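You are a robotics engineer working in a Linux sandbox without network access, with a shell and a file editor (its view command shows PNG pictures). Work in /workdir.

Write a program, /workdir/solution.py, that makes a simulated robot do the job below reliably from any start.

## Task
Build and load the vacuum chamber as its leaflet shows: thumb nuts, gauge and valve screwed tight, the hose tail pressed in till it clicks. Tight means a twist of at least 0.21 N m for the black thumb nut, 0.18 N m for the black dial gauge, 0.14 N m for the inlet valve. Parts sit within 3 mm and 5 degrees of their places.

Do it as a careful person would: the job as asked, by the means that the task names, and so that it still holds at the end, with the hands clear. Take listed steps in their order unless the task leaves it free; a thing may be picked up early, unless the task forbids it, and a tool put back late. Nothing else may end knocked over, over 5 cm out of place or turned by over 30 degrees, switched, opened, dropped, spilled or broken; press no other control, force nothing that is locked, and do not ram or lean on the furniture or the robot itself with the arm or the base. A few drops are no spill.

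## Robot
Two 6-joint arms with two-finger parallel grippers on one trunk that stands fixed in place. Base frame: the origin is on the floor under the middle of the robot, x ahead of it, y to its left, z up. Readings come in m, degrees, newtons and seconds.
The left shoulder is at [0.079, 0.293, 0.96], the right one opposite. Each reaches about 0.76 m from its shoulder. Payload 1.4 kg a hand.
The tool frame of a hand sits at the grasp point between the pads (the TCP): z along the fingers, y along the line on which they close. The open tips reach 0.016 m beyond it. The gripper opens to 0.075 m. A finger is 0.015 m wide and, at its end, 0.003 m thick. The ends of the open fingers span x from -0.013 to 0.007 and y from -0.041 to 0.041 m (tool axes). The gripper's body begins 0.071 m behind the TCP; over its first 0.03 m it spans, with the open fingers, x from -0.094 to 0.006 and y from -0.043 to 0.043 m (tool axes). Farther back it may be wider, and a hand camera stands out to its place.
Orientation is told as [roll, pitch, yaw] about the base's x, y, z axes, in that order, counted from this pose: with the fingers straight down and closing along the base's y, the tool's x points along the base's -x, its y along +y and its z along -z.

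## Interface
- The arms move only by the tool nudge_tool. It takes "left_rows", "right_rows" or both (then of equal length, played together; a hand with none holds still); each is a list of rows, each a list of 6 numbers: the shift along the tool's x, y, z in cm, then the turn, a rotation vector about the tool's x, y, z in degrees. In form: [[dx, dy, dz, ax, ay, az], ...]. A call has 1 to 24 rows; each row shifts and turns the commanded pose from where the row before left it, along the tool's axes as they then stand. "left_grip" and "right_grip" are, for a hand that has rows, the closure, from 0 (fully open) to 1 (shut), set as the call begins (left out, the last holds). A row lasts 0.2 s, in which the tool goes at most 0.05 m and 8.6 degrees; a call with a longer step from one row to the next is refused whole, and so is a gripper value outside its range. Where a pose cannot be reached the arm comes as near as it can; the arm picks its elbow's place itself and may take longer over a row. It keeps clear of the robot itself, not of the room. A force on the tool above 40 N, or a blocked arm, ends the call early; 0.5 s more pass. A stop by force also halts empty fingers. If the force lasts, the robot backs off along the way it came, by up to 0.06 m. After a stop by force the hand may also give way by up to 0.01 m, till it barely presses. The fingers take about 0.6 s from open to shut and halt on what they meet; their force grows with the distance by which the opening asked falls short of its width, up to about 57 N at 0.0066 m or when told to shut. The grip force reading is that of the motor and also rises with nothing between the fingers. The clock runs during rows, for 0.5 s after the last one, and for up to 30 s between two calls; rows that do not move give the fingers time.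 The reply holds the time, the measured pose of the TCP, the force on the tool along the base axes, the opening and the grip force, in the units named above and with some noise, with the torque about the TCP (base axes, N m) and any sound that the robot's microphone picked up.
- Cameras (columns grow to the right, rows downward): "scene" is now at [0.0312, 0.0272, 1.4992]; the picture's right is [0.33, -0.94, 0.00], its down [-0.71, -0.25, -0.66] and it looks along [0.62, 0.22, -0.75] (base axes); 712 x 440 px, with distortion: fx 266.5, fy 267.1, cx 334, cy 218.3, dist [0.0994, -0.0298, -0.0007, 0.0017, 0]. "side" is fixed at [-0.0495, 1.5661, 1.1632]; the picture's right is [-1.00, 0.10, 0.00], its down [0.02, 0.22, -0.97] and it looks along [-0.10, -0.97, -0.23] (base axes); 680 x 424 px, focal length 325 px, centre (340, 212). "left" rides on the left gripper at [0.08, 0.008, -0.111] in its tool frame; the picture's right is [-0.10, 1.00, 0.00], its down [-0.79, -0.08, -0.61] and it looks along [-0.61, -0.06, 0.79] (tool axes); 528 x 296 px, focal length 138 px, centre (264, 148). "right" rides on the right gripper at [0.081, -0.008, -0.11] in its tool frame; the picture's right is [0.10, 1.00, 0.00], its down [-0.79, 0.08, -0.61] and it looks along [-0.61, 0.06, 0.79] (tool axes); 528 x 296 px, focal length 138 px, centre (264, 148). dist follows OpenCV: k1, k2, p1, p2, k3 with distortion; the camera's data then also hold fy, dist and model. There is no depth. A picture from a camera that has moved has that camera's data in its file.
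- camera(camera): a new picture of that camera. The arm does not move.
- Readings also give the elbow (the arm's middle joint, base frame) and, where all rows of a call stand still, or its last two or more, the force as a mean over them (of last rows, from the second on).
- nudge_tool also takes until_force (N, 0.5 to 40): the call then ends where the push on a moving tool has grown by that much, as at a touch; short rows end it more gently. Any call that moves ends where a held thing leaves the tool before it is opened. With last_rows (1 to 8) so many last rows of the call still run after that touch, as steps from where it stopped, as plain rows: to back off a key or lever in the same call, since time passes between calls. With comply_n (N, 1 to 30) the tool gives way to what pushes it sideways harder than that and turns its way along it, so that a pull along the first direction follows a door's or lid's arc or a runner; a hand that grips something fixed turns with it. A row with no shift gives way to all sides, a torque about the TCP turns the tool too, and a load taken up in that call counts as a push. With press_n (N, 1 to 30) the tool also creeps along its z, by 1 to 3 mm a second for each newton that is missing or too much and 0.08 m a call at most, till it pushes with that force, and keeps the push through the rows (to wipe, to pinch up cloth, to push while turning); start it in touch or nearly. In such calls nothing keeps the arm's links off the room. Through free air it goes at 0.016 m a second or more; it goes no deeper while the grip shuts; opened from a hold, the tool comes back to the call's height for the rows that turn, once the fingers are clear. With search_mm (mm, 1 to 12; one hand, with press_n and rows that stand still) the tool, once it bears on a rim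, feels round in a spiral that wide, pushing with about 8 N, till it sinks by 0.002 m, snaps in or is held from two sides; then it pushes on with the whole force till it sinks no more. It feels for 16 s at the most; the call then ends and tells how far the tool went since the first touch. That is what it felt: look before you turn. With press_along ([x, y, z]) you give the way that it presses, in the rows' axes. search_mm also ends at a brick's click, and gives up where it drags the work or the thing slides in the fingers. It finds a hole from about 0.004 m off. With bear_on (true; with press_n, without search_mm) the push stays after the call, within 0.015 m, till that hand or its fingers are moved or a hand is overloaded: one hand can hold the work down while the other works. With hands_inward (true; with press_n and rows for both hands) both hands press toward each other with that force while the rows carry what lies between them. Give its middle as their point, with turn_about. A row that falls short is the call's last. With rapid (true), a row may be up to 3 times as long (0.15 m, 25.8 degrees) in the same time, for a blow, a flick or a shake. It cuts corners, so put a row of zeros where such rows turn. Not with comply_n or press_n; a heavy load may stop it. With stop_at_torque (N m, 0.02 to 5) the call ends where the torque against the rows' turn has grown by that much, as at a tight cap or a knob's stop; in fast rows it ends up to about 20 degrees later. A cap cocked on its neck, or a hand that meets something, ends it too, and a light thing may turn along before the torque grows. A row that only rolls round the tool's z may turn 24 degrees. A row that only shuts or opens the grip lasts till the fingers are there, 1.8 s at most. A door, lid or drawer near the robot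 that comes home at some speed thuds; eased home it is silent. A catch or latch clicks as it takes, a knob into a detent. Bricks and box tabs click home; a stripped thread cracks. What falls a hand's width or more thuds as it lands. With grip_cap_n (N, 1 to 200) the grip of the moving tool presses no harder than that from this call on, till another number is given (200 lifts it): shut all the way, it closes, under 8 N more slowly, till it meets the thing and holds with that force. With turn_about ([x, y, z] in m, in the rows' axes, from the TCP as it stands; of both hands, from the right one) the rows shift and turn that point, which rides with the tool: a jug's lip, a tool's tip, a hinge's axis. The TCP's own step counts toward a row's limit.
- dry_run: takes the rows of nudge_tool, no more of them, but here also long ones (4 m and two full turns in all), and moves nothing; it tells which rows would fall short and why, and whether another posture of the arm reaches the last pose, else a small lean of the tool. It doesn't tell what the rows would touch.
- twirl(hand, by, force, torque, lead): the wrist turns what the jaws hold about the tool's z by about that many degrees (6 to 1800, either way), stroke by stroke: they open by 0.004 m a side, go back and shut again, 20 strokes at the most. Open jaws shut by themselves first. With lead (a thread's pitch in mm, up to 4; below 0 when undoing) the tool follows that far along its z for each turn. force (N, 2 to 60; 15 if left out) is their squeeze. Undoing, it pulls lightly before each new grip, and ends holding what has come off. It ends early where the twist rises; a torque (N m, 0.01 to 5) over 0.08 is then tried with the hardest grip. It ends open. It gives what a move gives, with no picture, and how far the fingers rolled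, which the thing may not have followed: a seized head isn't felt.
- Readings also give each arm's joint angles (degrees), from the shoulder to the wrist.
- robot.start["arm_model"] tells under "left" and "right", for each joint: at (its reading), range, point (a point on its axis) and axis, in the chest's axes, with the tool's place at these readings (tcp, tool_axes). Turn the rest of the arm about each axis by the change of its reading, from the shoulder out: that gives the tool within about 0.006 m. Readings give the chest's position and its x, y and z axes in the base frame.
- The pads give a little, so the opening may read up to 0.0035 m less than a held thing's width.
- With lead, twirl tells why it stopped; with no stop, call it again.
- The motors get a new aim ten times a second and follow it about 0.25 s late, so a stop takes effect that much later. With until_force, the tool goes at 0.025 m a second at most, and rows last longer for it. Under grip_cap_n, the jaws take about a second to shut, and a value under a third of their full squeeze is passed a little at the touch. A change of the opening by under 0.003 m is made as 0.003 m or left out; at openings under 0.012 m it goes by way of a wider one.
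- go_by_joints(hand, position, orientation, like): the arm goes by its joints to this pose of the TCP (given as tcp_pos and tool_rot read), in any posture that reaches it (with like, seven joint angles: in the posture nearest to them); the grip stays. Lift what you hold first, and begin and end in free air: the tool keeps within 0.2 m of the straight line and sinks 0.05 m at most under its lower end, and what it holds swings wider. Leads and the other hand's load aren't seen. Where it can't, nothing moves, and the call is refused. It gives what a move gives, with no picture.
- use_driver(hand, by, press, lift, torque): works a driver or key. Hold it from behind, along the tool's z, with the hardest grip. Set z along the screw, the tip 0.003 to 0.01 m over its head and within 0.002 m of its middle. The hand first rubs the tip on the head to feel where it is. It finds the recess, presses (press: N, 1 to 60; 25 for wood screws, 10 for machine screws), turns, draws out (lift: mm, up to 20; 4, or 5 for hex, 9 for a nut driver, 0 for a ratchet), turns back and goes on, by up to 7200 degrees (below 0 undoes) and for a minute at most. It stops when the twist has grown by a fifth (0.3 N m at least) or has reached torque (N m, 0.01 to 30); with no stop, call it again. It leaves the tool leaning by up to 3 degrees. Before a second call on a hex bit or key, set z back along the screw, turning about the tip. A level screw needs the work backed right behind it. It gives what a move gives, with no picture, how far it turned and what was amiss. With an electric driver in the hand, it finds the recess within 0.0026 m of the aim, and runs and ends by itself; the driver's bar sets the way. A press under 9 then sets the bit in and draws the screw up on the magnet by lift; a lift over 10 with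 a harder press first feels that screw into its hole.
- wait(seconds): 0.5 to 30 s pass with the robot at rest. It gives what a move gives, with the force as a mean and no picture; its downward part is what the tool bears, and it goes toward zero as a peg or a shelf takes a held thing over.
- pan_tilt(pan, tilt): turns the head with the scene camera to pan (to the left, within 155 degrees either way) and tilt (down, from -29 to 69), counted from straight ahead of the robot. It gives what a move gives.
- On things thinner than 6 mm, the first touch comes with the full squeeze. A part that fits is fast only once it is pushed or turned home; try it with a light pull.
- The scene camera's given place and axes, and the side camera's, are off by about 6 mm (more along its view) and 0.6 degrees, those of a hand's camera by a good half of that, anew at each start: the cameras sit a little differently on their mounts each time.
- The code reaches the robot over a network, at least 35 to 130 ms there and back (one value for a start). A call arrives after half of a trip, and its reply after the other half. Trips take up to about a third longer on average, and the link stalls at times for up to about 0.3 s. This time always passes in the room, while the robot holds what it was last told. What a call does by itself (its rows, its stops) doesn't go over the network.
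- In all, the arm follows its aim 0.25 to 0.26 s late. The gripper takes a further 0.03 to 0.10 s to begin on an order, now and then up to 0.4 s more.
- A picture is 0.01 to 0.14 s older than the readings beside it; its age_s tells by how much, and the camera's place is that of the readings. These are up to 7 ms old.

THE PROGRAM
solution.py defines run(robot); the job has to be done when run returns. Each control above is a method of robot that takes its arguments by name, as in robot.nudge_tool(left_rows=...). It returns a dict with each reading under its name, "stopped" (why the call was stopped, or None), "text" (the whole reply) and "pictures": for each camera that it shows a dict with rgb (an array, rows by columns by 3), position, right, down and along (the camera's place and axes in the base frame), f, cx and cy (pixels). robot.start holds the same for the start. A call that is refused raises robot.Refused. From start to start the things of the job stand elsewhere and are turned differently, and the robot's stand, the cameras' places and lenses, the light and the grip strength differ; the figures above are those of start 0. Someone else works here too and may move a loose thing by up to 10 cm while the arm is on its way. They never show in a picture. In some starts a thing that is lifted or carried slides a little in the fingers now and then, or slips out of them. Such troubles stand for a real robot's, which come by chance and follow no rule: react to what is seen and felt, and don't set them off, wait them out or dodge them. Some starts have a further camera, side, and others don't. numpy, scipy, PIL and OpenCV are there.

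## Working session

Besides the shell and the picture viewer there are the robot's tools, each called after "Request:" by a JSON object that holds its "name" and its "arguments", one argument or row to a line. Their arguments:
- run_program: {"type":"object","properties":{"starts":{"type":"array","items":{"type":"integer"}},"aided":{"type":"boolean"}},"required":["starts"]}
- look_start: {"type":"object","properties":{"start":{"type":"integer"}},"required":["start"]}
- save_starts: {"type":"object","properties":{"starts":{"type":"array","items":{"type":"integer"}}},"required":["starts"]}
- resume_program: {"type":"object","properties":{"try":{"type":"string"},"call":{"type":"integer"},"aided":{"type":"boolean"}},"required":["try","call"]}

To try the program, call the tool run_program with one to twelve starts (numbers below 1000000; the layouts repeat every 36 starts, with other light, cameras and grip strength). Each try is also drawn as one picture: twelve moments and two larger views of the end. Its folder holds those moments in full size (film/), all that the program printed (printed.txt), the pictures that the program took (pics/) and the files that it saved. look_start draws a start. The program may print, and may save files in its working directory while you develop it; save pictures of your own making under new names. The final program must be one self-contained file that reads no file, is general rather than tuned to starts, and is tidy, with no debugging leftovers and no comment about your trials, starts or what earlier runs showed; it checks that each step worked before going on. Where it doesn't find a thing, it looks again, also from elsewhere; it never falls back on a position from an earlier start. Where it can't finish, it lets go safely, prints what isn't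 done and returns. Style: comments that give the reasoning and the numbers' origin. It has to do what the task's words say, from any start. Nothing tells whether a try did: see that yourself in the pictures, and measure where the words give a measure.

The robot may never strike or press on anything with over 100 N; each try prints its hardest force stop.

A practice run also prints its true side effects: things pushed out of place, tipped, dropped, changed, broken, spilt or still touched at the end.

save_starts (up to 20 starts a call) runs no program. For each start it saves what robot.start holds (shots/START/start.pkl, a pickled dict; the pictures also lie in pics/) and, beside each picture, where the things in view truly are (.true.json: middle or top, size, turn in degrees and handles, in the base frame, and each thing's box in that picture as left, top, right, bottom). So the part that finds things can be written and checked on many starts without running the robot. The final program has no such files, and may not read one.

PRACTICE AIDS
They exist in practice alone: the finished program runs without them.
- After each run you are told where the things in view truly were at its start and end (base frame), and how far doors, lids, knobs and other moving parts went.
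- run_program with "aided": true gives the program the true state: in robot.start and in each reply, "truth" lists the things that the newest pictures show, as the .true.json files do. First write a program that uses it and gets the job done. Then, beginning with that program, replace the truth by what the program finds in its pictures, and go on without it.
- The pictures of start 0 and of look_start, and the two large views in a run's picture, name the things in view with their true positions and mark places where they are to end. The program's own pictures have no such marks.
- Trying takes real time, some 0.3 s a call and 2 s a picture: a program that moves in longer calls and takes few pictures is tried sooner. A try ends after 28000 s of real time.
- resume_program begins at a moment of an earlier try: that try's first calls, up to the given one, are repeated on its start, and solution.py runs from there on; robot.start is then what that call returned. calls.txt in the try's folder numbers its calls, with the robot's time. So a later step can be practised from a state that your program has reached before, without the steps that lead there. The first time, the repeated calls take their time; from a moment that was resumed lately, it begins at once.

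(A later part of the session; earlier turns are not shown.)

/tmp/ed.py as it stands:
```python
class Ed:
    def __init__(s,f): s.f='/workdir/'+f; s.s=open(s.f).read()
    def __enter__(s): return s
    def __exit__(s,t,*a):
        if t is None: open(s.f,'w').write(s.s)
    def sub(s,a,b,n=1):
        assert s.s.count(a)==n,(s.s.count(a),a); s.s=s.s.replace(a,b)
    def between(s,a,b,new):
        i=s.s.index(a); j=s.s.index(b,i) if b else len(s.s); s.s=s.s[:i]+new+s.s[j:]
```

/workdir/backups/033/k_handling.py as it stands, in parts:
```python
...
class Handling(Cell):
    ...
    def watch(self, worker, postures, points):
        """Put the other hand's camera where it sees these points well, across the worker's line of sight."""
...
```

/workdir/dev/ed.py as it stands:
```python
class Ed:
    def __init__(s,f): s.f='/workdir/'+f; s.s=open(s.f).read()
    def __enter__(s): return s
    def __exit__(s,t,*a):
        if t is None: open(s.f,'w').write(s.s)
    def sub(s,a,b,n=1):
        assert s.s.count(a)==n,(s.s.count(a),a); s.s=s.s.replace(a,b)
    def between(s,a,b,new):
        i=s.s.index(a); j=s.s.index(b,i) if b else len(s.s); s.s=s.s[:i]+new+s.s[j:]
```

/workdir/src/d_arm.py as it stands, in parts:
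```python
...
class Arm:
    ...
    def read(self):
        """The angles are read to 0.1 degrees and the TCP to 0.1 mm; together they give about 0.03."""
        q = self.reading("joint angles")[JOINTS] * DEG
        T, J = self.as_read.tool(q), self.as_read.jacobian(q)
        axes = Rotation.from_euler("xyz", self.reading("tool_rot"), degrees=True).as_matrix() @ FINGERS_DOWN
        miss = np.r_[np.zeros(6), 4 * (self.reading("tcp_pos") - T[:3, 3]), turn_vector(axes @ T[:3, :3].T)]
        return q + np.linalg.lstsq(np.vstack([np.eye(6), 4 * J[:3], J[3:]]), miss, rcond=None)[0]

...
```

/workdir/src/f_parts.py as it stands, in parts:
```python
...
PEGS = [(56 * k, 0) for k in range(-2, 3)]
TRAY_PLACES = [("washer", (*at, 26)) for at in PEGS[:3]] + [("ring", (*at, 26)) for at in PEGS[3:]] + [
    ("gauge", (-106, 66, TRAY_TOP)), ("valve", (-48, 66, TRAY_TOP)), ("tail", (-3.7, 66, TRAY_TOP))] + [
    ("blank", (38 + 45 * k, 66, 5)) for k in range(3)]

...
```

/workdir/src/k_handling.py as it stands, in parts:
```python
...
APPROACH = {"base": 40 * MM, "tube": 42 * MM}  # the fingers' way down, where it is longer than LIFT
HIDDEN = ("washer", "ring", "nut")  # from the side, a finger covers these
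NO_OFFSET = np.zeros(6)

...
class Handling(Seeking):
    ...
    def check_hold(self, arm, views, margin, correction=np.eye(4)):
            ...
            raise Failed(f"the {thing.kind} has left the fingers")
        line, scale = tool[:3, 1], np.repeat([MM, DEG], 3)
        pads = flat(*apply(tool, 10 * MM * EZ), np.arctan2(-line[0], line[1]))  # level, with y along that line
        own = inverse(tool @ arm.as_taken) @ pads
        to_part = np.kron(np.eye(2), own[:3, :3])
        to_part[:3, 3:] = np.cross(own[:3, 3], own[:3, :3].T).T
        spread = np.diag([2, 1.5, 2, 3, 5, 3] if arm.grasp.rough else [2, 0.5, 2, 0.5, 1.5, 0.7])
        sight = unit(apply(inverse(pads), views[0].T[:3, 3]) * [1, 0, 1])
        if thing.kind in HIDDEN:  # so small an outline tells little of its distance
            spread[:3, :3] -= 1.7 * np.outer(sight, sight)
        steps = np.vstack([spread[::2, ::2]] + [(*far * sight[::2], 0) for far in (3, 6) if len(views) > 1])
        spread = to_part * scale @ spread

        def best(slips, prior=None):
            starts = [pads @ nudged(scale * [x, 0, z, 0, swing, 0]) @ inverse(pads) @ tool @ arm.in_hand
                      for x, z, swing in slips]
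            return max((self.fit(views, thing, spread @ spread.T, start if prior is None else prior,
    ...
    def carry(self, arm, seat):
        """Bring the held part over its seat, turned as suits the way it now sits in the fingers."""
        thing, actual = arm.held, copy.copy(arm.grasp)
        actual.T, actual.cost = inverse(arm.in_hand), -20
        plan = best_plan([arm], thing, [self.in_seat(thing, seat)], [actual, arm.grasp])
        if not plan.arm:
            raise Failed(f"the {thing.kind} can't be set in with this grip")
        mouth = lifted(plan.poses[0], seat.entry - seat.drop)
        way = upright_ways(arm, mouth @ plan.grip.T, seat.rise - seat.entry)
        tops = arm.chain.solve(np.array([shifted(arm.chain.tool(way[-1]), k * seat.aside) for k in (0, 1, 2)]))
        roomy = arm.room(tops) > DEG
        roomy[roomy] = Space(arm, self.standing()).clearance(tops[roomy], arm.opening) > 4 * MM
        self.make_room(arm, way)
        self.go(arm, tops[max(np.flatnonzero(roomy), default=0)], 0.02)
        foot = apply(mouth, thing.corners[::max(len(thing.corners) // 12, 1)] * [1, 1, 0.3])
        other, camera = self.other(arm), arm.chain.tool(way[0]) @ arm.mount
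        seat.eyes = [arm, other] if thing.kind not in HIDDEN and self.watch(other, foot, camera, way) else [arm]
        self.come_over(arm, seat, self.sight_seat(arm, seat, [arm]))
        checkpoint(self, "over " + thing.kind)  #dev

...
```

```bash
cd /workdir && cat src/i_cell.py; cat dev/rings.py; cat dev/t11.py
```

```text
# ---------------------------------------------------------------------------
# The robot at its table: looking, getting about, and keeping track of the things.
# ---------------------------------------------------------------------------

# Places for the left hand's camera, mirrored for the right: TCP, then heading, lean and roll in degrees.
# They differ in every joint, so that each joint's offset shows, and stay 7 cm over the rods.
SURVEY = [((0.30, 0.42, 0.99), 5, 10, 0), ((0.47, 0.44, 0.98), -20, 30, 15), ((0.50, 0.22, 0.98), -25, 28, -20),
          ((0.36, 0.22, 0.98), -55, 20, -35), ((0.33, 0.13, 0.99), 10, 20, 25), ((0.45, 0.05, 0.99), -35, 42, 0),
          ((0.27, 0.26, 0.97), -30, 5, 10)]
PARKED = ((0.24, 0.56, 1.06), 55, 25, 0)  # out of the head camera's way
WORKSPACE = (0.15, -0.45), (0.92, 0.72)
HEAD_TURNS = [(4, 55), (22, 50), (-16, 50)]  # pan and tilt; the first shows the whole workspace
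COUNTS = {"nut": 3}


class Missing(Failed):
    def __init__(self, thing):
        super().__init__(f"the {thing.kind} is not where it was")
        self.thing = thing


class Cell:
    def __init__(self, robot):
        self.link = Link(robot)
        self.arms = [Arm(self.link, side) for side in ("left", "right")]
        self.things, self.gains, self.head_error, self.random = [], {}, np.eye(4), np.random.default_rng(0)
        self.front = self.left_end = None  # the table's edges
        self.first_views = []

    def all(self, kind):
        return [thing for thing in self.things if thing.kind == kind]

    def one(self, kind):
        return self.all(kind)[0]

    def other(self, arm):
        return self.arms[arm is self.arms[0]]

    def standing(self, but=()):
        return [t for t in self.things if t not in but and all(t is not arm.held for arm in self.arms)]

    # ----- getting about

    def posture(self, arm, place):
        at, *angles = place
        heading, lean, roll = np.array(angles) * DEG * [arm.chain.sign, 1, arm.chain.sign]
        return arm.chain.solve(pose(hand_axes(heading, lean, roll), np.array(at) * [1, arm.chain.sign, 1]))

    def go(self, arm, q, pace=0.03, may_park=True):
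        """Go round the things with a wide margin; failing that, with the other arm parked, or with a narrow one.

        A load is kept well over the table, where it can be taken up again if it slips.
        """
        arm.realign()
        for margin in (0.018, 0.018, 0.008) if may_park else (0.018, 0.008):
            least_x = self.front + 0.08 if arm.held and margin > 0.01 else -np.inf
            path = Space(arm, self.standing(), self.other(arm)).route(arm.q, q, arm.opening, margin, least_x)
            if path is not None:
                return arm.follow(arm.timed(path, pace))
            note("  no way", arm.side, margin)  #dev
            if may_park:
                self.park(self.other(arm))
        raise Failed(f"no clear way for the {arm.side} arm")

    def park(self, arm):
        q = self.posture(arm, PARKED)
        if norm(q - arm.q) > 10 * DEG:
            self.go(arm, q, 0.035, False)

    def make_room(self, arm, postures):
        """Park the other arm if it stands near these postures."""
        other = self.other(arm)
        if Space(other, [], arm, postures).clearance(other.q, other.opening) < 0.012:
            self.park(other)

    # ----- looking

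    def look(self, arm=None):
        """A picture from a hand's camera, or else from the head's."""
        if arm:
            view = arm.look()
        else:
            view = View(self.link.call("camera", camera="scene")["pictures"]["scene"])
            view.T = view.T @ self.head_error
        view.balance(self.gains.get(arm.side if arm else "scene", np.ones(3)))
        view.hands = [(hand_solids(a.opening, a.chain.sign), a.tool) for a in self.arms if a is not arm]
        return view

    def look_over(self, turn_number=0):
        for arm in self.arms:
            if not arm.held:
                self.park(arm)
        pan, tilt = HEAD_TURNS[turn_number]
        self.link.call("pan_tilt", pan=pan, tilt=tilt)
        return self.look()

    def hiding(self, *but):
        """The things that may stand between a camera and a part."""
        for arm in self.arms:
            if arm.held:
                arm.held.T = arm.part
        return [(t.solids, t.T) for t in self.things if t not in but and t.solids
                and any(norm(t.T[:2, 3] - b.T[:2, 3]) < 0.2 for b in but)]

    def fit(self, views, thing, spread, T=None, reaches=(4, 3, 2, 1.5, 1.5), start=None):
        return Fit(views, thing.solids, thing.T if T is None else T, spread, self.hiding(thing), reaches, start)

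    def sight(self, view, thing, T, doubt, rise, yaw):
        """The best fit of a resting part that may lie up to `doubt` beside T, `rise` mm higher and `yaw` degrees round."""
        spread, fits = level_spread(T, (5, 5, rise, 0.4, 0.4, yaw)), []
        for start in (turned(T, way * yaw * DEG * EZ) for way in (0, 1, -1)):
            if all(fit.match < 0.6 * thing.plainness for fit in fits):
                outline = Outline(view, thing.solids, start, self.hiding(thing))
                slides = [outline.best_slide(start, doubt)[0], 0 * EX] if len(outline.at) > 5 else [0 * EX]
                fits += [self.fit([view], thing, spread, shifted(start, by), (3, 3, 2, 1.5, 1.5)) for by in slides]
        return max(fits, key=lambda fit: fit.match)

    def set_pose(self, thing, T):
        """Take over a part's place and yaw, for it and all that is built on it or lies on it."""
        change = flat(*T[:2, 3], 0, yaw_of(T @ inverse(thing.T))) @ inverse(flat(*thing.T[:2, 3]))
        for other in self.things:
            if other is thing or {"base": other.fitted, "tray": other.on_tray}.get(thing.kind):
                other.T = change @ other.T

    def anchored(self, view, main):
        """Correct a view's pose so that it shows the base or the tray as known; returns the correction.

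        In their places they match by 0.5 to 0.95.
        """
        parts = [t for t in self.things if (t.on_tray if main.kind == "tray" else t.fitted and t.kind == "lid")]
        solids, others, fits = joined(main, parts), self.hiding(main, *parts), []
        start = inverse(view.arm.corrections.get(main.kind, np.eye(4))) @ main.T
        spread = (3, 3, 3, 0.5, 0.5, 0.5) if main.kind == "base" else (5, 5, 2, 0.4, 0.4, 1.5)
        for reaches in ((5, 4, 3, 2, 1.5, 1.5), (3, 2, 1.5, 1.5)):
            fits.append(Fit([view], solids, main.T, spread, others, reaches, start))
            start = pose(main.T[:3, :3], fits[0].T[:3, 3])  # the shiny rods can hold a fit at a wrong turn
        fit = max(fits, key=lambda fit: fit.match)
        correction = view.arm.corrections[main.kind] = main.T @ inverse(fit.T) if fit.match > 0.4 else np.eye(4)
        note("    anchor", view.arm.side, (fit.T[:3, 3] - main.T[:3, 3]) * 1000, turn_vector(fit.T @ inverse(main.T)) / DEG, fit.match, fit.seen)  #dev
        if fit.match < (0.33 if main.kind == "base" else 0.43) and fit.seen > 0.3:
            raise Missing(main)
        view.T = correction @ view.T
        return correction

    def watch(self, arm, points, camera, postures=None, steep=False, sought=None):
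        """Put a hand's camera where it sees these points well, across the line of sight of another camera,
        and clear of the other arm in its postures. Tells whether it got there."""
        worker, middle, count = self.other(arm), points.mean(0), 6000
        around_z, up, far, aside, lean, roll = self.random.uniform(
            [-180 * DEG, 10 * DEG, 0.10, -60 * DEG, 20 * DEG, -25 * DEG],
            [180 * DEG, 50 * DEG, 0.32, 60 * DEG, 85 * DEG, 25 * DEG], (count, 6)).T
        up, lean = up + steep * 30 * DEG, lean - steep * 20 * DEG
        poses = np.tile(np.eye(4), (count, 1, 1))
        poses[:, :3, :3] = about(2, around_z + np.pi + aside) @ about(1, -lean) @ about(2, roll) @ FINGERS_DOWN
        poses[:, :3, 3] = (middle + far[:, None] * (about(2, around_z) @ about(1, -up))[..., 0]
                           - poses[:, :3, :3] @ arm.mount[:3, 3])
        q = np.vstack([arm.q, arm.chain.solve(poses)])
        stay = np.arange(len(q)) == 0
        able = arm.room(q) > 3 * DEG
        q, stay = q[able], stay[able]
        cameras = arm.chain.tool(q) @ arm.mount
        seen = (points - cameras[:, None, :3, 3]) @ cameras[:, :3, :3]
        slopes = seen[..., :2] / np.maximum(seen[..., 2:], 0.01)
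        # The picture spans slopes of 1.9 by 1.07; its own fingers fill the half with y over 0.
        inside = (np.abs(slopes[..., 0]) < 1.7) & (slopes[..., 1] > -0.98) & (slopes[..., 1] < -0.08)
        sight, other_sight = (unit(middle - T[..., :3, 3]) for T in (cameras, camera))
        merit = inside.mean(1) ** 2 * norm(np.cross(sight, other_sight)) / (norm(seen.mean(1)) + 0.05) * (1 + 0.3 * stay)
        some = np.argsort(-merit)[:500]
        clearance = Space(arm, self.standing(), worker, postures).clearance(q[some], arm.opening)
        some = some[clearance > (0.029 if sought else 0.015)][:80]  # a sought part may lie anywhere near
        tool = worker.tool if postures is None else worker.chain.tool(postures[0])
        hiding = [(hand_solids(worker.opening, worker.chain.sign), tool)] + [
            (t.solids, t.T) for t in self.standing([sought])
            if t.kind in ("base", "tray", "lid", "gauge", "valve", "blank", "sinker") and norm(t.T[:2, 3] - middle[:2]) < 0.25]
        for k in some:
            merit[k] *= unhidden(points, cameras[k, :3, 3], hiding).mean()
        for k in sorted(some, key=lambda k: -merit[k])[:5]:
            try:
                note("  watch", merit[k], stay[k], (cameras[k, :3, 3] - middle) * 1000)  #dev
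                if not stay[k]:
                    self.go(arm, q[k], may_park=False)
                return bool(merit[k] > 0.3)
            except Failed:
                continue
        return False

    # ----- the first look round

    def survey(self):
        # Until the things are found, all up to the rods' height counts as taken.
        self.things = [Thing("unknown", np.eye(4), [box((170, 900), (-900, 900), (700, 915))])]
        views = [self.look_over()]
        for arm in self.arms:
            for place in SURVEY:
                self.go(arm, self.posture(arm, place), 0.035)
                views.append(self.look(arm))
            self.park(arm)
        self.take_stock(views)

    def take_stock(self, views):
        for arm in (None, *self.arms):
            own = [view for view in views if view.arm is arm]
            gains = wood_gains(own, grid(np.arange(0.36, 0.66, 0.01), np.arange(-0.1, 0.5, 0.01), TABLE))
            self.gains[arm.side if arm else "scene"] = gains
            for view in own:
                view.balance(gains)
        calibration = Calibration(self.arms, views)
        self.head_error = calibration.head_error
        self.find_parts(views)
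        level = [thing for thing in self.things if thing.kind not in ("tube", "tray")]
        calibration.level(level, [TABLE + PAINT[thing.kind][0] * MM for thing in level])
        self.head_error = calibration.head_error
        for thing in self.things:
            T = flat(*thing.T[:2, 3], TABLE + PAINT[thing.kind][0] * MM, yaw_of(thing.T))
            thing.T = Fit(nearest_views(views, T), thing.solids, T, (6, 6, 0.3, 0.05, 0.05, 3), self.hiding(thing),
                          reaches=(5, 4, 3, 2, 1.5, 1.5)).T
        tray, gasket = self.one("tray"), self.one("black gasket")
        self.things += [*tray_parts(tray), Thing("battens", flat(*gasket.T[:2, 3], TABLE)), Thing("clutter", tray.T)]
        self.first_views, (self.front, self.left_end) = views, table_edges(views[0])

    def find_parts(self, views):
        front, left_end = table_edges(views[0])
        found, table = [], ((front, WORKSPACE[0][1]), (WORKSPACE[1][0], left_end))
        for kind in PAINT:
            count = COUNTS.get(kind, 1)
            known = found + [part for tray in found if tray.kind == "tray" for part in tray_parts(tray)]
            fits = search(views, kind, *table, known, count)
            for turn_number in range(1, len(HEAD_TURNS)):
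                if len(fits) < count:
                    fits = search([self.look_over(turn_number)] + views[1:], kind, *table, known, count)
            for view in views[1:]:
                if len(fits) < count:
                    fits += search([view] + [v for v in views if v is not view], kind, *table,
                                   known + [Thing(kind, fit.T) for fit in fits], count - len(fits))
            if len(fits) < count:
                raise Failed(f"the {kind} was not found")
            found += [Thing(kind, fit.T) for fit in fits]
        self.things = found
exec(open('/workdir/dev/lib.py').read())
np.set_printoptions(precision=1)
for run in ['036_start3','036_start5','036_start6','037_start0','037_start1','037_start7','037_start17']:
    L=load_log(run); N=open(f'/workdir/runs/{run}/notes.txt').read().splitlines(); byn={l['n']:l for l in L}
    for i,l in enumerate(N):
        if 'CHECKPOINT done ring' in l:
            n=int(l.split()[0]); out=[]
            side=byn[n]['args'].get('camera','right'); T=read_tool(byn[n]['state'],side if side!='scene' else 'right'); line=T[:3,1]; A=flat(0,0,0,np.arctan2(-line[0],line[1]))[:3,:3]
            op,side=max((k,s) for k in range(n-99,n) for s in("left","right") if byn[k]["state"][s+"_opening"]<.023); line=read_tool(byn[op]["state"],side)[:3,1]; A=flat(0,0,0,np.arctan2(-line[0],line[1]))[:3,:3]
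            for k in (op-1,op,op+1,n):
                tr=true_at(L,k)
                if 'ring' not in tr or 'base' not in tr: out.append(None); continue
                b=tr['base'][0]; B=flat(*b['centre'][:2],TABLE,b['yaw']*DEG)
                d,t=min((((t['centre']-apply(B,[x*MM,0,.1472]))*1000,t['tilt']) for t in tr['ring'] for x in ((32,) if any('done ring' in m for m in N[:i]) else (-32,))),key=lambda a:norm(a[0]))
                out.append(f'{d@A} {t}')
            print(run,n,*out,[m.split('SITS ring')[1] for m in N[i-3:i] if 'SITS' in m],round(byn[op]['state'][f'{side}_opening']*1000,1))
_run=run; _recover=Job.recover; MISHAPS=[0]
def _rec(self,*a,**k):
    MISHAPS[0]+=1
    if MISHAPS[0]>6 or self.link.readings.get('clock',0)>1900: self.finish(); raise RuntimeError('dev limit')
    return _recover(self,*a,**k)
Job.recover=_rec
ORDER[:]=["black gasket","cradle"]+["blank"]*3+["sinker","tube","red gasket","lid","washer","nut","ring","ring","valve","gauge","tail"]
Job.screw=lambda *a,**k:0
Job.press_home=lambda *a,**k:0
def _t(robot):
    _run(robot); LOG.append(dict(name='camera',n=CALLS[0]+1,args=dict(camera='scene'),reply=_slim(robot.camera(camera='scene')),wall=time.time()-T0))
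run=guarded(_t)
```

```bash
cd /workdir && python - <<'E'
exec(open('dev/ed.py').read())
with Ed('src/f_parts.py') as e:
    e.sub('''[("washer", (*at, 26)) for at in PEGS[:3]] + [("ring", (*at, 26)) for at in PEGS[3:]]''','''[("washer", (*at, 26.4)) for at in PEGS[:3]] + [("ring", (*at, 26.4)) for at in PEGS[3:]]''')
    e.sub('(38 + 45 * k, 66, 5))','(38 + 45 * k, 66, 4.4))')
with Ed('src/k_handling.py') as e:
    e.sub('HIDDEN = ("washer", "ring", "nut")  # from the side, a finger covers these\n','')
    e.sub('if thing.kind in HIDDEN:  # so small an outline tells little of its distance','if len(views) == 1 and thing.kind in ("washer", "ring", "nut"):  # a small outline tells little of its distance')
    e.sub('''        seat.eyes = [arm, other] if thing.kind not in HIDDEN and self.watch(other, foot, camera, way) else [arm]
''','''        by_feel = seat.target.kind == "rod"
        seat.eyes = [arm, other] if not by_feel and self.watch(other, foot, camera, way) else [arm]
''')
E
grep -n HIDDEN src/*.py dev/*.py | head; cat src/d_arm.py
```

```text
# ---------------------------------------------------------------------------
# One arm: its true pose, and moves that allow for its soft, sticky joints.
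# A joint is a spring with dry friction: it trails its aim by a fixed angle while
# it slides and stands still inside that band. So the rows are worked out in joint
# space, with the aim led by that angle, and end with the aim in the band's middle.
# ---------------------------------------------------------------------------

TRAIL = np.array([0.55, 1.45, 1.05, 1.25, 1.0, 0.8]) * DEG  # aim minus reading, sliding
DRAG = np.array([0.2, 0.2, 0.2, 1.0, 1.0, 1.0])  # viscous lag, in rows
STIFFNESS = np.array([80.0, 80, 80, 10, 10, 10])  # N m / rad
FLEX = np.array([0, 0, 0, 0.35, 0.6, 0.6]) * DEG  # bend past the encoder, per N m
WEIGHTS = {"tube": 2.1, "lid": 3.5, "sinker": 1.2, "gauge": 1.0, "valve": 0.8}  # N, felt at the wrist
FULL_OPENING = 75 * MM
ROW_SHIFT, ROW_TURN, CALL_ROWS = 0.049, 8.4 * DEG, 24  # just inside the limits of nudge_tool


class Link:
    """The robot's calls, keeping the newest readings and the sounds heard."""

    def __init__(self, robot):
        self.robot, self.readings, self.sounds = robot, dict(robot.start), ""

    def call(self, name, **arguments):
        try:
            reply = getattr(self.robot, name)(**arguments)
        except self.robot.Refused as refusal:
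            raise Failed(f"{name} was refused: {refusal}") from None
        self.readings.update(reply)
        self.sounds += str(reply.get("heard") or "")
        return reply

    def heard(self, *words):
        """Whether there was such a sound since this was last asked."""
        sounds, self.sounds = self.sounds, ""
        return any(word in sounds for word in words)


class Arm:
    def __init__(self, link, side):
        self.link, self.side, self.chain, self.as_read = link, side, Chain(side), Chain(side)
        self.offsets = np.zeros(6)  # true minus read joint angles; see Calibration
        self.aim, self.astray = self.read(), True  # the joint angles aimed at; whether that is only a guess
        self.mount = inverse(self.chain.tool(self.aim)) @ View(link.readings["pictures"][side]).T
        self.friction = np.column_stack([np.zeros(6), TRAIL])  # per joint: middle and half width of its band
        self.doubt = np.tile(np.diag([0.4 * DEG, 0.15 * DEG]) ** 2, (6, 1, 1))
        self.kick = np.full((6, 2), 1.3) * TRAIL[:, None]  # pulse that just frees a joint, each way
        self.closure, self.held, self.grasp = 0.0, None, None
        self.corrections = {}  # by kind of anchor: the last one that its camera needed
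        self.in_hand = self.as_taken = np.eye(4)  # the held part in the tool's axes: now, and when gripped

    def reading(self, name):
        return np.array(self.link.readings[f"{self.side}_{name}"])

    def read(self):
        """The angles are read to 0.1 degrees and the TCP to 0.1 mm; together they give about 0.03."""
        q = self.reading("joint angles")[JOINTS] * DEG
        T, J = self.as_read.tool(q), self.as_read.jacobian(q)
        axes = Rotation.from_euler("xyz", self.reading("tool_rot"), degrees=True).as_matrix() @ FINGERS_DOWN
        miss = np.r_[np.zeros(6), 4 * (self.reading("tcp_pos") - T[:3, 3]), turn_vector(axes @ T[:3, :3].T)]
        return q + np.linalg.lstsq(np.vstack([np.eye(6), 4 * J[:3], J[3:]]), miss, rcond=None)[0]

    def error(self, q):
        return self.offsets + FLEX * self.chain.wrist_load(q)

    @property
    def q(self):
        read = self.read()
        return read + self.error(read)

    @property
    def tool(self):
        return self.chain.tool(self.q)

    @property
    def opening(self):
        return float(self.reading("opening"))

    @property
    def part(self):
        return self.tool @ self.in_hand

    @property
    def holds(self):
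        return self.held is not None and self.opening > max(1 * MM, self.grasp.width - 5 * MM)

    @property
    def at_ease(self):
        return np.abs(self.aim - self.neutral(self.read())).max() < 0.8 * DEG

    def room(self, q):
        """The least angle between true joint angles and the ends of their ranges; -1 if unreachable."""
        read = q - self.offsets
        room = np.minimum(read - LOWEST, HIGHEST - read)
        room[..., 2] -= 20 * DEG  # the elbow is straight at 14 degrees, and of no use near there
        return np.nan_to_num(room.min(-1), nan=-1.0)

    def send(self, aims, **options):
        """Play joint aims as rows, split where a step is too long."""
        aims = np.clip(np.vstack([self.aim, aims]), LOWEST + 0.2 * DEG, HIGHEST - 0.2 * DEG)
        aims[0], aims[:, 2] = self.aim, np.maximum(aims[:, 2], 17 * DEG)
        while True:
            poses = self.chain.tool(aims)
            steps = inverse(poses[:-1]) @ poses[1:]
            counts = np.maximum(norm(steps[:, :3, 3]) / ROW_SHIFT, norm(turn_vector(steps)) / ROW_TURN)
            counts = np.ceil(counts / (3 if options.get("rapid") else 1))
            if counts.max() <= 1:
                break
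            aims = np.vstack([aims[0]] + [np.linspace(a, b, max(int(n), 1) + 1)[1:]
                                          for a, b, n in zip(aims, aims[1:], counts)])
        rows = np.column_stack([steps[:, :3, 3] * 100, turn_vector(steps) / DEG]).tolist()
        for first in range(0, len(rows), CALL_ROWS):
            reply = self.link.call("nudge_tool", **{f"{self.side}_rows": rows[first:first + CALL_ROWS],
                                                    f"{self.side}_grip": self.closure}, **options)
            if reply["stopped"] or "out of reach" in reply["text"]:
                self.aim, self.astray = self.read(), True
                raise Failed(f"the {self.side} arm was stopped: {reply['stopped'] or 'out of reach'}")
        self.aim = aims[-1]

    def realign(self):
        """After a stop the robot aims at where the arm then stood, which is not read. An absolute move sets it anew."""
        if self.astray:
            self.aim, self.astray = self.read(), False
            self.link.call("go_by_joints", hand=self.side, position=self.reading("tcp_pos").tolist(),
                           orientation=self.reading("tool_rot").tolist(), like=self.reading("joint angles").tolist())

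    def bearing(self, q):
        """How far the joints give under the weight of what the hand holds."""
        if not self.held:
            return np.zeros(6)
        middle = apply(self.in_hand, self.held.corners.mean(0))
        return self.chain.jacobian(q, middle)[2] * WEIGHTS.get(self.held.kind, 0) / STIFFNESS

    def neutral(self, read):
        """The aim that lies in the middle of the joints' bands at these readings."""
        return read + self.friction[:, 0] + self.bearing(read)

    def follow(self, path, push=None, at=(0, 0, 0), hold=2, wait=False, learn=True, **options):
        """Run along true joint angles, one a row.

        `push` is a wrench (tool on work, at a point of the tool) to build up on the way and keep,
        or several, spread evenly over the rows. With `wait`, the fingers get to their opening first.
        """
        start = self.read()
        path = np.vstack([start, path - self.error(np.asarray(path))])
        still = np.abs(path - start).max(0) < 0.1 * DEG
        path[:, still] = start[still]
        steps = np.diff(path, axis=0)
        speed = np.vstack([0 * start, (steps[:-1] + steps[1:]) / 2, 0 * start])
        way = np.zeros_like(path)
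        for k in range(len(steps)):
            moving = np.clip(steps[k] / (0.03 * DEG), -1, 1)
            way[k + 1] = np.where(np.abs(moving) < 1, np.clip(way[k] + moving, -1, 1), moving)
        way[0] = way[1]
        aims = np.array([self.neutral(q) for q in path]) + self.friction[:, 1] * way + DRAG * speed
        aims = np.vstack([aims] + [aims[-1]] * hold)
        if push is not None:
            knots = np.array(push if np.ndim(push) == 2 else (np.zeros(6), push))
            rows = np.linspace(0, len(knots) - 1, len(aims))
            wrenches = np.column_stack([np.interp(rows, range(len(knots)), part) for part in knots.T])
            reads = [*path, *[path[-1]] * hold]
            aims = aims + [w @ self.chain.jacobian(q, at) / STIFFNESS for q, w in zip(reads, wrenches)]
        else:
            aims = np.vstack([aims, self.neutral(path[-1])])
        if wait:  # a first row that stands still lasts that long; the robot takes it only from an arm at ease
            aims = np.vstack([[self.aim] if self.at_ease else [self.neutral(start)] * 3, aims])
        self.send(aims, **options)
        if push is not None or self.astray or not learn:
            return
        end = self.read()
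        slid = (np.sum(steps[-4:] * way[-1], 0) > 0.2 * DEG) & (np.abs(end - start) > 0.15 * DEG)
        self.learn(path[-1] - end, way[-1], slid & (np.abs(way[-1]) == 1))

    def learn(self, short, way, slid):
        """Kalman update of each joint's band from how far it fell short; the band drifts with posture."""
        self.doubt[:, 0, 0] += (0.1 * DEG) ** 2
        for j in np.flatnonzero(slid):
            h = np.array([1, way[j]])
            gain = self.doubt[j] @ h / (h @ self.doubt[j] @ h + (0.15 * DEG) ** 2)
            self.friction[j] += gain * np.clip(short[j], -DEG, DEG)
            self.doubt[j] -= np.outer(gain, h @ self.doubt[j])
        self.friction[:, 0] = np.clip(self.friction[:, 0], -DEG, DEG)  # more than that is a touch, not friction

    def timed(self, path, pace):
        """Rows along a joint path with a soft start and stop; `pace` is metres per row."""
        poses = self.chain.tool(path)
        steps = inverse(poses[:-1]) @ poses[1:]
        length = np.r_[0, np.cumsum(np.maximum(norm(steps[:, :3, 3]), 0.3 * norm(turn_vector(steps))) + 1e-9)]
        count = int(length[-1] / pace) + 2
        speed = np.minimum(np.minimum(np.arange(count) + 1, count - np.arange(count)), 3.0)
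        at = np.cumsum(speed) / speed.sum() * length[-1]
        return np.column_stack([np.interp(at, length, joint) for joint in path.T])

    def line(self, goal, start=None, count=12):
        """Joint angles along the straight way of the tool to a pose."""
        start = self.tool if start is None else start
        share = np.linspace(0, 1, count)[:, None]
        poses = np.tile(np.eye(4), (count, 1, 1))
        poses[:, :3, 3] = start[:3, 3] + share * (goal[:3, 3] - start[:3, 3])
        poses[:, :3, :3] = start[:3, :3] @ Rotation.from_rotvec(share * turn_vector(inverse(start) @ goal)).as_matrix()
        return self.chain.solve(poses)

    def move(self, goal, pace=0.008, **options):
        path = self.line(goal)
        if np.isnan(path).any() or self.room(path[-1]) < -0.5 * DEG:
            raise Failed(f"out of the {self.side} arm's reach")
        self.follow(self.timed(path, pace), **options)

    def rise(self, by):
        """Straight up, as far as the arm reaches. Far out the shoulder sticks hardest, so the height is checked."""
        goal = shifted(self.tool, by * EZ)
        for extra in (0, 2 * MM, 6 * MM):
            path = self.line(shifted(goal, extra * EZ))
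            path = path[np.cumprod(self.room(path) > min(0, self.room(path[0]) - DEG)) > 0]
            if len(path) > 1 and goal[2, 3] - self.tool[2, 3] > min(5 * MM, by / 3):
                self.follow(self.timed(path, max(0.008, by / 12)))

    def rest(self, rows=1):
        """Put the aim in the middle of the bands where the arm stands: it then presses on nothing."""
        self.send([self.neutral(self.read())] * rows)

    def bear(self, read, point, force):
        """Aim past the posture `read`, so that a point of the tool presses with this force."""
        aim = self.neutral(read) + force @ self.chain.jacobian(read, point)[:3] / STIFFNESS
        self.send(np.vstack([np.linspace(self.aim, aim, 5)[1:], aim, aim]))

    def set_opening(self, opening):
        """The fingers go there as the next move begins."""
        self.closure = float(np.clip(1 - opening / FULL_OPENING, 0, 1))

    def grip(self, opening, **options):
        self.set_opening(opening)
        self.send([self.aim] * 2, **options)

    def swung(self, q, point, height):
        """Joint angles with a point of the tool brought to a height by the shoulder alone."""
        q = q.copy()
        for _ in range(3):
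            q[1] += (height - apply(self.chain.tool(q), point)[2]) / self.chain.jacobian(q, point)[2, 1]
        return q

    def dip(self, point, height):
        """Send a point of the tool toward a height by the shoulder alone: the other joints stay stuck, so the way
        is known. It presses with about 0.4 N for each millimetre it is kept from. Returns the angle still missing."""
        start = self.q
        end = self.swung(start, point, height)
        self.follow(self.timed(np.linspace(start, end, 5), 0.005), learn=False)
        return end[1] - self.q[1]

    def swing_to(self, point, height):
        """The same through free air, till it is there. A short way takes a little more, to free the joint."""
        way = np.sign(height - apply(self.tool, point)[2])
        for extra in np.array([0, 0.7, 2, 4.5]) * MM:
            left = (height - apply(self.tool, point)[2]) * way
            if left < (1.1 if way < 0 else 2) * MM:
                return
            short = self.dip(point, height + way * extra)
            note("      sank", left * way * 1000, short / DEG, self.friction[1] / DEG)  #dev
            if way < 0 and left > 4 * MM and not extra:  # this tells the shoulder's friction here and now
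                self.friction[1, 0] = np.clip(self.friction[1, 0] + 0.8 * np.clip(short, -0.5 * DEG, 0.5 * DEG), -DEG, DEG)

    def landing(self, frame, goal):
        """Where a dip to the height of `goal` would bring a frame of the tool."""
        return self.chain.tool(self.swung(self.q, frame[:3, 3], goal[2, 3])) @ frame

    def landing_miss(self, frame, goal):
        """Shift (x, y) and yaw from there to the goal."""
        landed = self.landing(frame, goal)
        return np.r_[goal[:2, 3] - landed[:2, 3], turn_vector(goal @ inverse(landed))[2]]

    def jog(self, frame, miss, lever, least):
        """One small step of a frame of the tool by `miss`; yaw counts as much as it moves a point at `lever`.

        The big joints jump by millimetres when they break free. The wrist's joints, given
        one-row pulses, step by about 0.45 of what the pulse has over their breakaway.
        """
        before, size = self.read(), 3 if lever else 2
        J = self.chain.jacobian(self.q, frame[:3, 3])[[0, 1, 5]] * [[1], [1], [lever]]
        joints = max(([3, 4, 5][:size], [3, 0, 5][:size], [2, 4, 5][:size]),
                     key=lambda some: abs(np.linalg.det(J[:size, some])) * (4 if some[:2] == [3, 4] else 1))
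        want, pulse = np.zeros(6), np.zeros(6)
        want[joints] = np.linalg.solve(J[:size, joints], (miss * [1, 1, lever])[:size])
        joints = [j for j in joints if norm(J[:, j] * want[j]) > least]
        for j in joints:
            pulse[j] = np.sign(want[j]) * (self.kick[j, int(want[j] > 0)] + 2.0 * min(abs(want[j]), DEG))
        middle, after = self.neutral(before), np.clip(want, -0.5 * DEG, 0.5 * DEG)
        self.send([middle + pulse, middle + after])
        moved = self.read() - before
        for j in joints:
            short = min(abs(want[j]), DEG) - moved[j] * np.sign(want[j])
            stuck = abs(moved[j]) < 0.06 * DEG
            self.kick[j, int(want[j] > 0)] += np.clip(0.8 * short + 0.1 * DEG * stuck, -0.4 * DEG, 0.4 * DEG)
        self.kick = np.clip(self.kick, 0.3 * TRAIL[:, None], 2.5 * TRAIL[:, None])

    def trim(self, frame, goal, within, lever=0.0, tries=6):
        """Bring the landing miss under `within`, and keep clear of the goal's height meanwhile."""
        for _ in range(tries):
            if norm(self.landing_miss(frame, goal) * [1, 1, lever]) < within:
                return
            if (self.tool @ frame - goal)[2, 3] < 2.5 * MM:  # the wrist lowers the tool as it steps inward
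                self.swing_to(frame[:3, 3], goal[2, 3] + 5 * MM)
            self.jog(frame, self.landing_miss(frame, goal), lever, within / 2)

    def hover(self, frame, goal, height, aside=1.0):
        """The tool's pose from which sinking by `height` brings a frame of the tool to `goal`.

        That way is slanted; it is cut short where it would begin more than `aside` off the upright.
        """
        q = self.chain.solve(goal @ inverse(frame))
        if self.room(q) < -0.5 * DEG:
            raise Failed(f"out of the {self.side} arm's reach")
        way = self.chain.jacobian(q, frame[:3, 3])[:3, 1]
        height = min(height, aside * abs(way[2]) / (norm(way[:2]) + 1e-6))
        return self.chain.tool(self.swung(q, frame[:3, 3], goal[2, 3] + height))

    def look(self):
        view = View(self.link.call("camera", camera=self.side)["pictures"][self.side])
        view.arm, view.read, view.opening = self, self.read(), self.opening
        self.locate(view)
        for hull in hand_hulls(view.opening):
            view.cover(apply(inverse(self.mount), hull))
        return view

    def locate(self, view):
        view.tool = self.chain.tool(view.read + self.error(view.read))
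        view.T = view.tool @ self.mount


# The finger in the tool's axes (mm), measured with both hands' cameras: at each z the
# x of its back edge and its thickness. Its front face is at x = 6, its pad is flat.
FINGER = np.array([(14.5, -9.8, 1.9), (8, -15.8, 3.1), (0, -21.6, 4.6), (-10, -28.1, 6.2),
                   (-25, -37.2, 12.4), (-45, -50.9, 20.8), (-71, -94, 24)])
FINGER_FRONT, FINGER_END = 6.0, 15.4
PAD_THICKNESS = 0.9  # the fingers look that much farther out than the opening reads
DARK = (-1, 0, 0)


def finger_outline(opening):
    wires, pad = [], opening / MM / 2 + PAD_THICKNESS
    for side in (1, -1):
        if pad > 10:
            wires.append(Wire([(x, side * pad, z) for z, x, _ in FINGER[:6]], (0, side, 0), DARK))
        wires.append(Wire([(FINGER_FRONT, side * (pad + t), z) for z, _, t in FINGER[:6]], (0, -side, 0), DARK))
        wires.append(Wire([(FINGER_FRONT, side * (pad + y), FINGER_END) for y in (0.3, 1.5)], -EZ, DARK))
    return wires


def hand_hulls(opening):
    """Convex pieces of the hand that stand in its own camera's picture."""
    pad = opening / MM / 2 + PAD_THICKNESS
    hulls = [list(itertools.product((-94, 8), (-46, 46), (-71, -100))),
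             list(itertools.product((-80, 20), (-36, 36), (-85, -135)))]
    for side, first in itertools.product((1, -1), range(len(FINGER) - 1)):
        hulls.append([(x, side * (pad + y), z + (z > 10)) for z, back, thick in FINGER[first:first + 2]
                      for x, y in ((back, 0), (FINGER_FRONT, 0), (FINGER_FRONT, thick))])
    return [np.array(hull, float) * MM for hull in hulls]


def hand_solids(opening, sign):
    """The hand as it hides things from other cameras, in the tool's axes."""
    sideways, pad = pose(turn(-90 * DEG * EX)), opening / MM / 2 + PAD_THICKNESS
    solids = [box((-95, 9), (-45, 45), (-100, -70)), Round(33, (-220, -100), at=(-44, 0)),
              box((68, 106), (8 * sign - 22, 8 * sign + 22), (-138, -100)), box((0, 70), (-10, 18), (-128, -112))]
    for (z0, back0, _), (z1, back1, thick) in ((FINGER[0], FINGER[3]), (FINGER[3], FINGER[5]), (FINGER[5], FINGER[6])):
        corners = [(back0 - 1, -z0 - 1.5), (FINGER_FRONT + 1, -z0 - 1.5), (FINGER_FRONT + 1, -z1), (back1 - 1, -z1)]
        solids += [Prism(corners, y, frame=sideways) for y in ((pad, pad + thick), (-pad - thick, -pad))]
    return solids
```

```bash
cd /workdir && cat src/m_screwing.py
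```

```text
# ---------------------------------------------------------------------------
# Screwing and pressing. With the fingers upright the arms hardly reach the lid, so the
# hand stays leaned and circles the screw's axis, stroke by stroke.
# ---------------------------------------------------------------------------

TURNS = np.arange(-270, 271, 5) * DEG  # of the hand about a screw, counted from facing away from the shoulder
QUICK, SLOW = 16 * DEG, 7.5 * DEG  # per row
# N m. Turning freely, the joints' friction reads 0 to 0.11; so a reading this much over "tight" proves it.
SURE_TWIST, AIMED_TWIST = 0.16, 0.20


class Thread:
    """How a kind of part is screwed: the twist that makes it tight (N m) and how that grows on its seat (N m a
    degree), pitch and way from where the thread takes it to just over its seat (mm), its pinch, the opening to
    swing back with (mm), and the turn after which its faces repeat (degrees; 0 for round)."""

    def __init__(self, tight, growth, pitch, way, pinch, opening, faces=0):
        self.tight, self.growth, self.pinch, self.faces = tight, growth / DEG, pinch, faces * DEG
        self.pitch, self.way, self.opening = pitch * MM / (2 * np.pi), way * MM, opening * MM


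THREADS = {"nut": Thread(0.21, 0.007, 1.25, 7.1, (30, 4, 15), 52),
           "valve": Thread(0.14, 0.014, 1.3, 3.5, (19, 32, 43.7), 42),
           "gauge": Thread(0.18, 0.022, 1.3, 3.5, (22, 36, 52), 74, 90)}
RUNNING_SQUEEZE = 16  # N
BEAR_DOWN = pushing(-EZ, -EZ)


class Crank:
    """One arm's grip on an upright screw, and the range of turns that it can hold it at."""

    def __init__(self, arm, at, grip, space, opening):
        self.arm, self.grip, self.at, self.lead, self.squeeze = arm, grip, at.copy(), np.zeros(3), 0
        out = at[:2] - arm.chain.root[:2]
        angles = np.arctan2(out[1], out[0]) + TURNS - yaw_of(grip.T @ pose(FINGERS_DOWN))
        q = np.stack([self.joints(angles), self.joints(angles, LIFT * EZ)])
        able = arm.room(q).min(0) > 5 * DEG
        able[able] = space.clearance(q[0, able], opening) > 2 * MM
        runs = [list(run) for good, run in itertools.groupby(range(len(angles)), lambda k: able[k]) if good]
        run = max(runs, key=lambda run: len(run) - 0.01 * abs(TURNS[run].mean()), default=[0])
        self.low, self.high = angles[run[0]], angles[run[-1]]
        self.span = self.high - self.low

    def joints(self, angles, shift=0.0):
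        poses = np.tile(np.eye(4), (len(angles), 1, 1))
        poses[:, :3, :3], poses[:, :3, 3] = about(2, np.asarray(angles)), self.at + shift
        return self.arm.chain.solve(poses @ self.grip.T)

    @property
    def angle(self):
        middle = (self.low + self.high) / 2
        return middle + wrapped(yaw_of(self.arm.tool @ inverse(self.grip.T)) - middle)

    @property
    def point(self):
        return inverse(self.grip.T)[:3, 3]

    @property
    def off_axis(self):
        return apply(self.arm.tool, self.point) - self.at

    def swing(self, to, shift, step, **options):
        """Circle the axis to an angle, `step` a row, and end `shift` from it."""
        count = int(max(abs(to - self.angle) / step, norm(shift - self.off_axis) / (4 * MM))) + 2
        speed = np.minimum(np.minimum(np.arange(count) + 1, count - np.arange(count)), 2.0)
        share = np.cumsum(speed) / speed.sum()
        path = self.joints(self.angle + share * (to - self.angle), self.off_axis + np.outer(share, shift - self.off_axis))
        if np.isnan(path).any():
            raise Failed(f"out of the {self.arm.side} arm's reach")
        self.arm.follow(path, at=self.point, rapid=True, **options)

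    def swing_back(self, to, opening):
        """With open fingers. Each swing ends off the axis by much the same, so the next one is led by that."""
        self.arm.set_opening(opening)
        self.swing(to, self.lead, QUICK, wait=True)
        self.lead, self.squeeze = np.clip(self.lead - 0.6 * self.off_axis, -5 * MM, 5 * MM), 0
        self.centre(to)

    def centre(self, angle):
        lead = np.zeros(3)
        for _ in range(5):
            note("     off", self.off_axis * 1000, (self.angle - angle) / DEG)  #dev
            if norm(self.off_axis[:2]) > 4.5 * MM:
                self.swing(angle, lead, SLOW)
                lead = lead - 0.6 * self.off_axis
            elif abs(self.off_axis[2]) > 4 * MM:
                self.arm.swing_to(self.point, self.at[2])
            else:
                return
        raise Failed(f"the {self.arm.side} hand does not get round the screw")


class Screwing(Arranging):
    def best_crank(self, thing):
        thread, things = THREADS[thing.kind], self.standing([thing])
        cranks = [Crank(arm, thing.T[:3, 3], Grip((0, 0), 90 * DEG, lean, *thread.pinch), Space(arm, things), thread.opening)
                  for arm in self.arms for lean in LEANS[1:]]
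        crank = max(cranks, key=lambda crank: min(crank.span, 200 * DEG) - abs(crank.grip.lean - 20 * DEG))
        if crank.span < max(thread.faces + 10 * DEG, 25 * DEG):
            raise Failed(f"neither hand can turn the {thing.kind}")
        return crank

    def start_angle(self, crank, thing):
        """The farthest back that the fingers can take a screw."""
        faces = THREADS[thing.kind].faces
        return crank.high - ((crank.high - yaw_of(thing.T)) % faces if faces else 0)

    def take_up(self, thing):
        """Bring the open fingers of the better hand round a screw."""
        crank, thread = self.best_crank(thing), THREADS[thing.kind]
        arm, angles = crank.arm, np.linspace(crank.low, crank.high, 7)
        note("CRANK", thing.kind, arm.side, crank.span / DEG, crank.grip.lean / DEG)  #dev
        self.make_room(arm, np.vstack([crank.joints(angles), crank.joints(angles, LIFT * EZ)]))
        arm.set_opening(thread.opening)
        self.go(arm, crank.joints([self.start_angle(crank, thing)], LIFT * EZ)[0])
        view = self.look(arm)
        correction = self.anchored(view, self.one("base"))
        yaws = np.arange(-24, 25, 8) * DEG if thread.faces else [0]
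        fit = max((self.fit([view], thing, (0.5, 0.5, 2, 0.5, 0.5, 5), thing.T @ flat(yaw=yaw)) for yaw in yaws),
                  key=lambda fit: fit.match - 0.3 * abs(yaw_of(fit.T @ inverse(thing.T))))
        note("  screw", (fit.T[:3, 3] - thing.T[:3, 3]) * 1000, turn_vector(fit.T @ inverse(thing.T)) / DEG, fit.match, fit.seen)  #dev
        if fit.match > 0.25 * thing.plainness:  # else the grip will tell whether it is there
            thing.T = flat(*thing.T[:3, 3], yaw_of(fit.T))
        crank.at = apply(inverse(correction), thing.T[:3, 3])
        crank.swing(self.start_angle(crank, thing), np.zeros(3), SLOW)
        crank.centre(self.start_angle(crank, thing))
        return crank

    def turn_by(self, crank, thing, angle, squeeze, step):
        """Turn a screw in by up to this angle, with a new grip if need be; returns the twist read at the end."""
        thread, arm = THREADS[thing.kind], crank.arm
        if crank.angle - crank.low < min(angle, 20 * DEG):
            crank.swing_back(self.start_angle(crank, thing), thread.opening)
        start, closing = crank.angle, squeeze != crank.squeeze
        angle, crank.squeeze = min(angle, start - crank.low), squeeze
        sink = np.clip(thing.slack, 0, thread.pitch * angle)
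        if closing and not arm.at_ease:
            arm.rest()
        arm.set_opening(0)
        try:
            crank.swing(start - angle, crank.off_axis * [1, 1, 0] - sink * EZ, step, push=BEAR_DOWN, wait=closing,
                        hold=2 if step == SLOW else 0, grip_cap_n=squeeze)
        finally:
            thing.T = lifted(thing.T, -sink) @ flat(yaw=crank.angle - start)
            thing.slack -= thread.pitch * (start - crank.angle)
            crank.at[2] -= sink
        note("   turned", thing.kind, (thread.way - thing.slack) / thread.pitch / DEG, "lag", (angle - start + crank.angle) / DEG, "Mz", arm.reading("moment")[2], "F", arm.reading("contact_force"), "off", crank.off_axis * 1000, arm.opening * 1000)  #dev
        if arm.opening < crank.grip.width - 5 * MM or norm(crank.off_axis[:2]) > 12 * MM:
            raise Failed(f"the fingers have slipped off the {thing.kind}")
        if thread.faces:  # its faces lie against the pads
            thing.T = nearest_turn(flat(*thing.T[:3, 3], crank.angle), thing.T, round(2 * np.pi / thread.faces))
        return arm.reading("moment")[2]

    def screw(self, thing, tighten=True):
        """Run a screw down with a grip that would slip before the thread strips, then tighten it in short steps.

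        Returns how far it was turned.
        """
        thread, crank, slack = THREADS[thing.kind], self.take_up(thing), thing.slack
        while thing.slack > thread.pitch * 20 * DEG:
            self.turn_by(crank, thing, thing.slack / thread.pitch, RUNNING_SQUEEZE, QUICK)
        while tighten:
            if thing.slack < -thread.way - 3 * MM:  # it may not have followed the light grip at all
                raise Failed(f"the {thing.kind} turns without getting tight")
            angle = np.clip((thread.tight + AIMED_TWIST - thing.twist) / thread.growth, 8 * DEG, 50 * DEG)
            thing.twist = self.turn_by(crank, thing, angle, FULL_SQUEEZE, SLOW)
            tighten = thing.twist < thread.tight + SURE_TWIST
        crank.arm.rest()
        crank.arm.grip(thread.opening)
        crank.arm.rise(LIFT)
        return (slack - thing.slack) / thread.pitch

    def press_home(self, tail):
        """Press the hose tail, which stands in the valve, harder and harder till it clicks."""
        poses, *rest = self.on_table(tail)
        plan = best_plan(self.arms, tail, [(self.random.permutation(poses)[:12], *rest)])  # each try differs
        if not plan.arm:
            raise Failed("neither hand can press the hose tail")
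        arm, point = plan.arm, self.reach_for(plan, tail, side_room=6 * MM)[:3, 3]
        self.close_on(arm, tail, plan.grip)
        read, clicked = arm.read(), self.link.heard()
        for force in range(14, 51, 6):
            arm.bear(read, point, -force * EZ)
            clicked = self.link.heard("click", "snap")
            note("   press", force, (arm.chain.tool(arm.read()) - arm.chain.tool(read))[:3, 3] * 1000, arm.reading("contact_force"), arm.opening * 1000)  #dev
            if clicked or norm(arm.reading("contact_force")) > 32:  # the robot stops at 40 N
                break
        arm.bear(read, point, 0 * EZ)
        fast = clicked or self.stands_pull(arm, tail)
        arm.rest()
        arm.grip(20 * MM)
        arm.rise(LIFT + 10 * MM)
        if not fast:
            raise Failed("the hose tail does not click in")

    def stands_pull(self, arm, tail):
        """Pull with so light a grip that the fingers slide up a tail that is fast; a loose one comes along."""
        other = self.other(arm)
        eyes = [arm] + [other] * self.watch(other, apply(tail.T, tail.corners), arm.tool @ arm.mount)
        arm.rest()
        arm.grip(16 * MM)
        arm.grip(0, grip_cap_n=2)
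        arm.rise(8 * MM)
        views = [self.look(hand) for hand in eyes]
        for view in views:
            self.anchored(view, self.one("base"))
        home = self.one("valve").T @ pose(at=VALVE_TOP * MM * EZ)
        fit = max((self.fit(views, tail, (1, 1, 1, 2, 2, 1), lifted(home, by * MM), (2, 1.5, 1.5)) for by in range(0, 15, 2)),
                  key=lambda fit: fit.match)
        note("   pulled", (fit.T - home)[:3, 3] * 1000, fit.match)  #dev
        return fit.T[2, 3] - home[2, 3] < 2 * MM
```

```bash
cd /workdir && (time python dev/mock.py 6 dev/t11.py) 2>&1 | tail -15; nproc; free -g | head -2; df -h /workdir | tail -1
```

```text
    fit = best([(0, 0, 0), *steps, *-steps], tool @ arm.as_taken)
  File "/workdir/src/k_handling.py", line 133, in best
    return max((self.fit(views, thing, spread @ spread.T, start if prior is None else prior,
                         (3, 2, 1.5, 1.5), start) for start in starts), key=lambda fit: fit.odds)
  File "/workdir/src/k_handling.py", line 134, in <lambda>
    (3, 2, 1.5, 1.5), start) for start in starts), key=lambda fit: fit.odds)
                                                                   ^^^^^^^^
AttributeError: 'Fit' object has no attribute 'odds'

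45 wall 11.98 cpu 15.94
calls 45 sim s 85

real	0m12.416s
user	0m15.716s
sys	0m0.300s
2
               total        used        free      shared  buff/cache   available
Mem:               3           0           3           0           0           3
/dev/vda        252G  2.5G   79G   3% /
```

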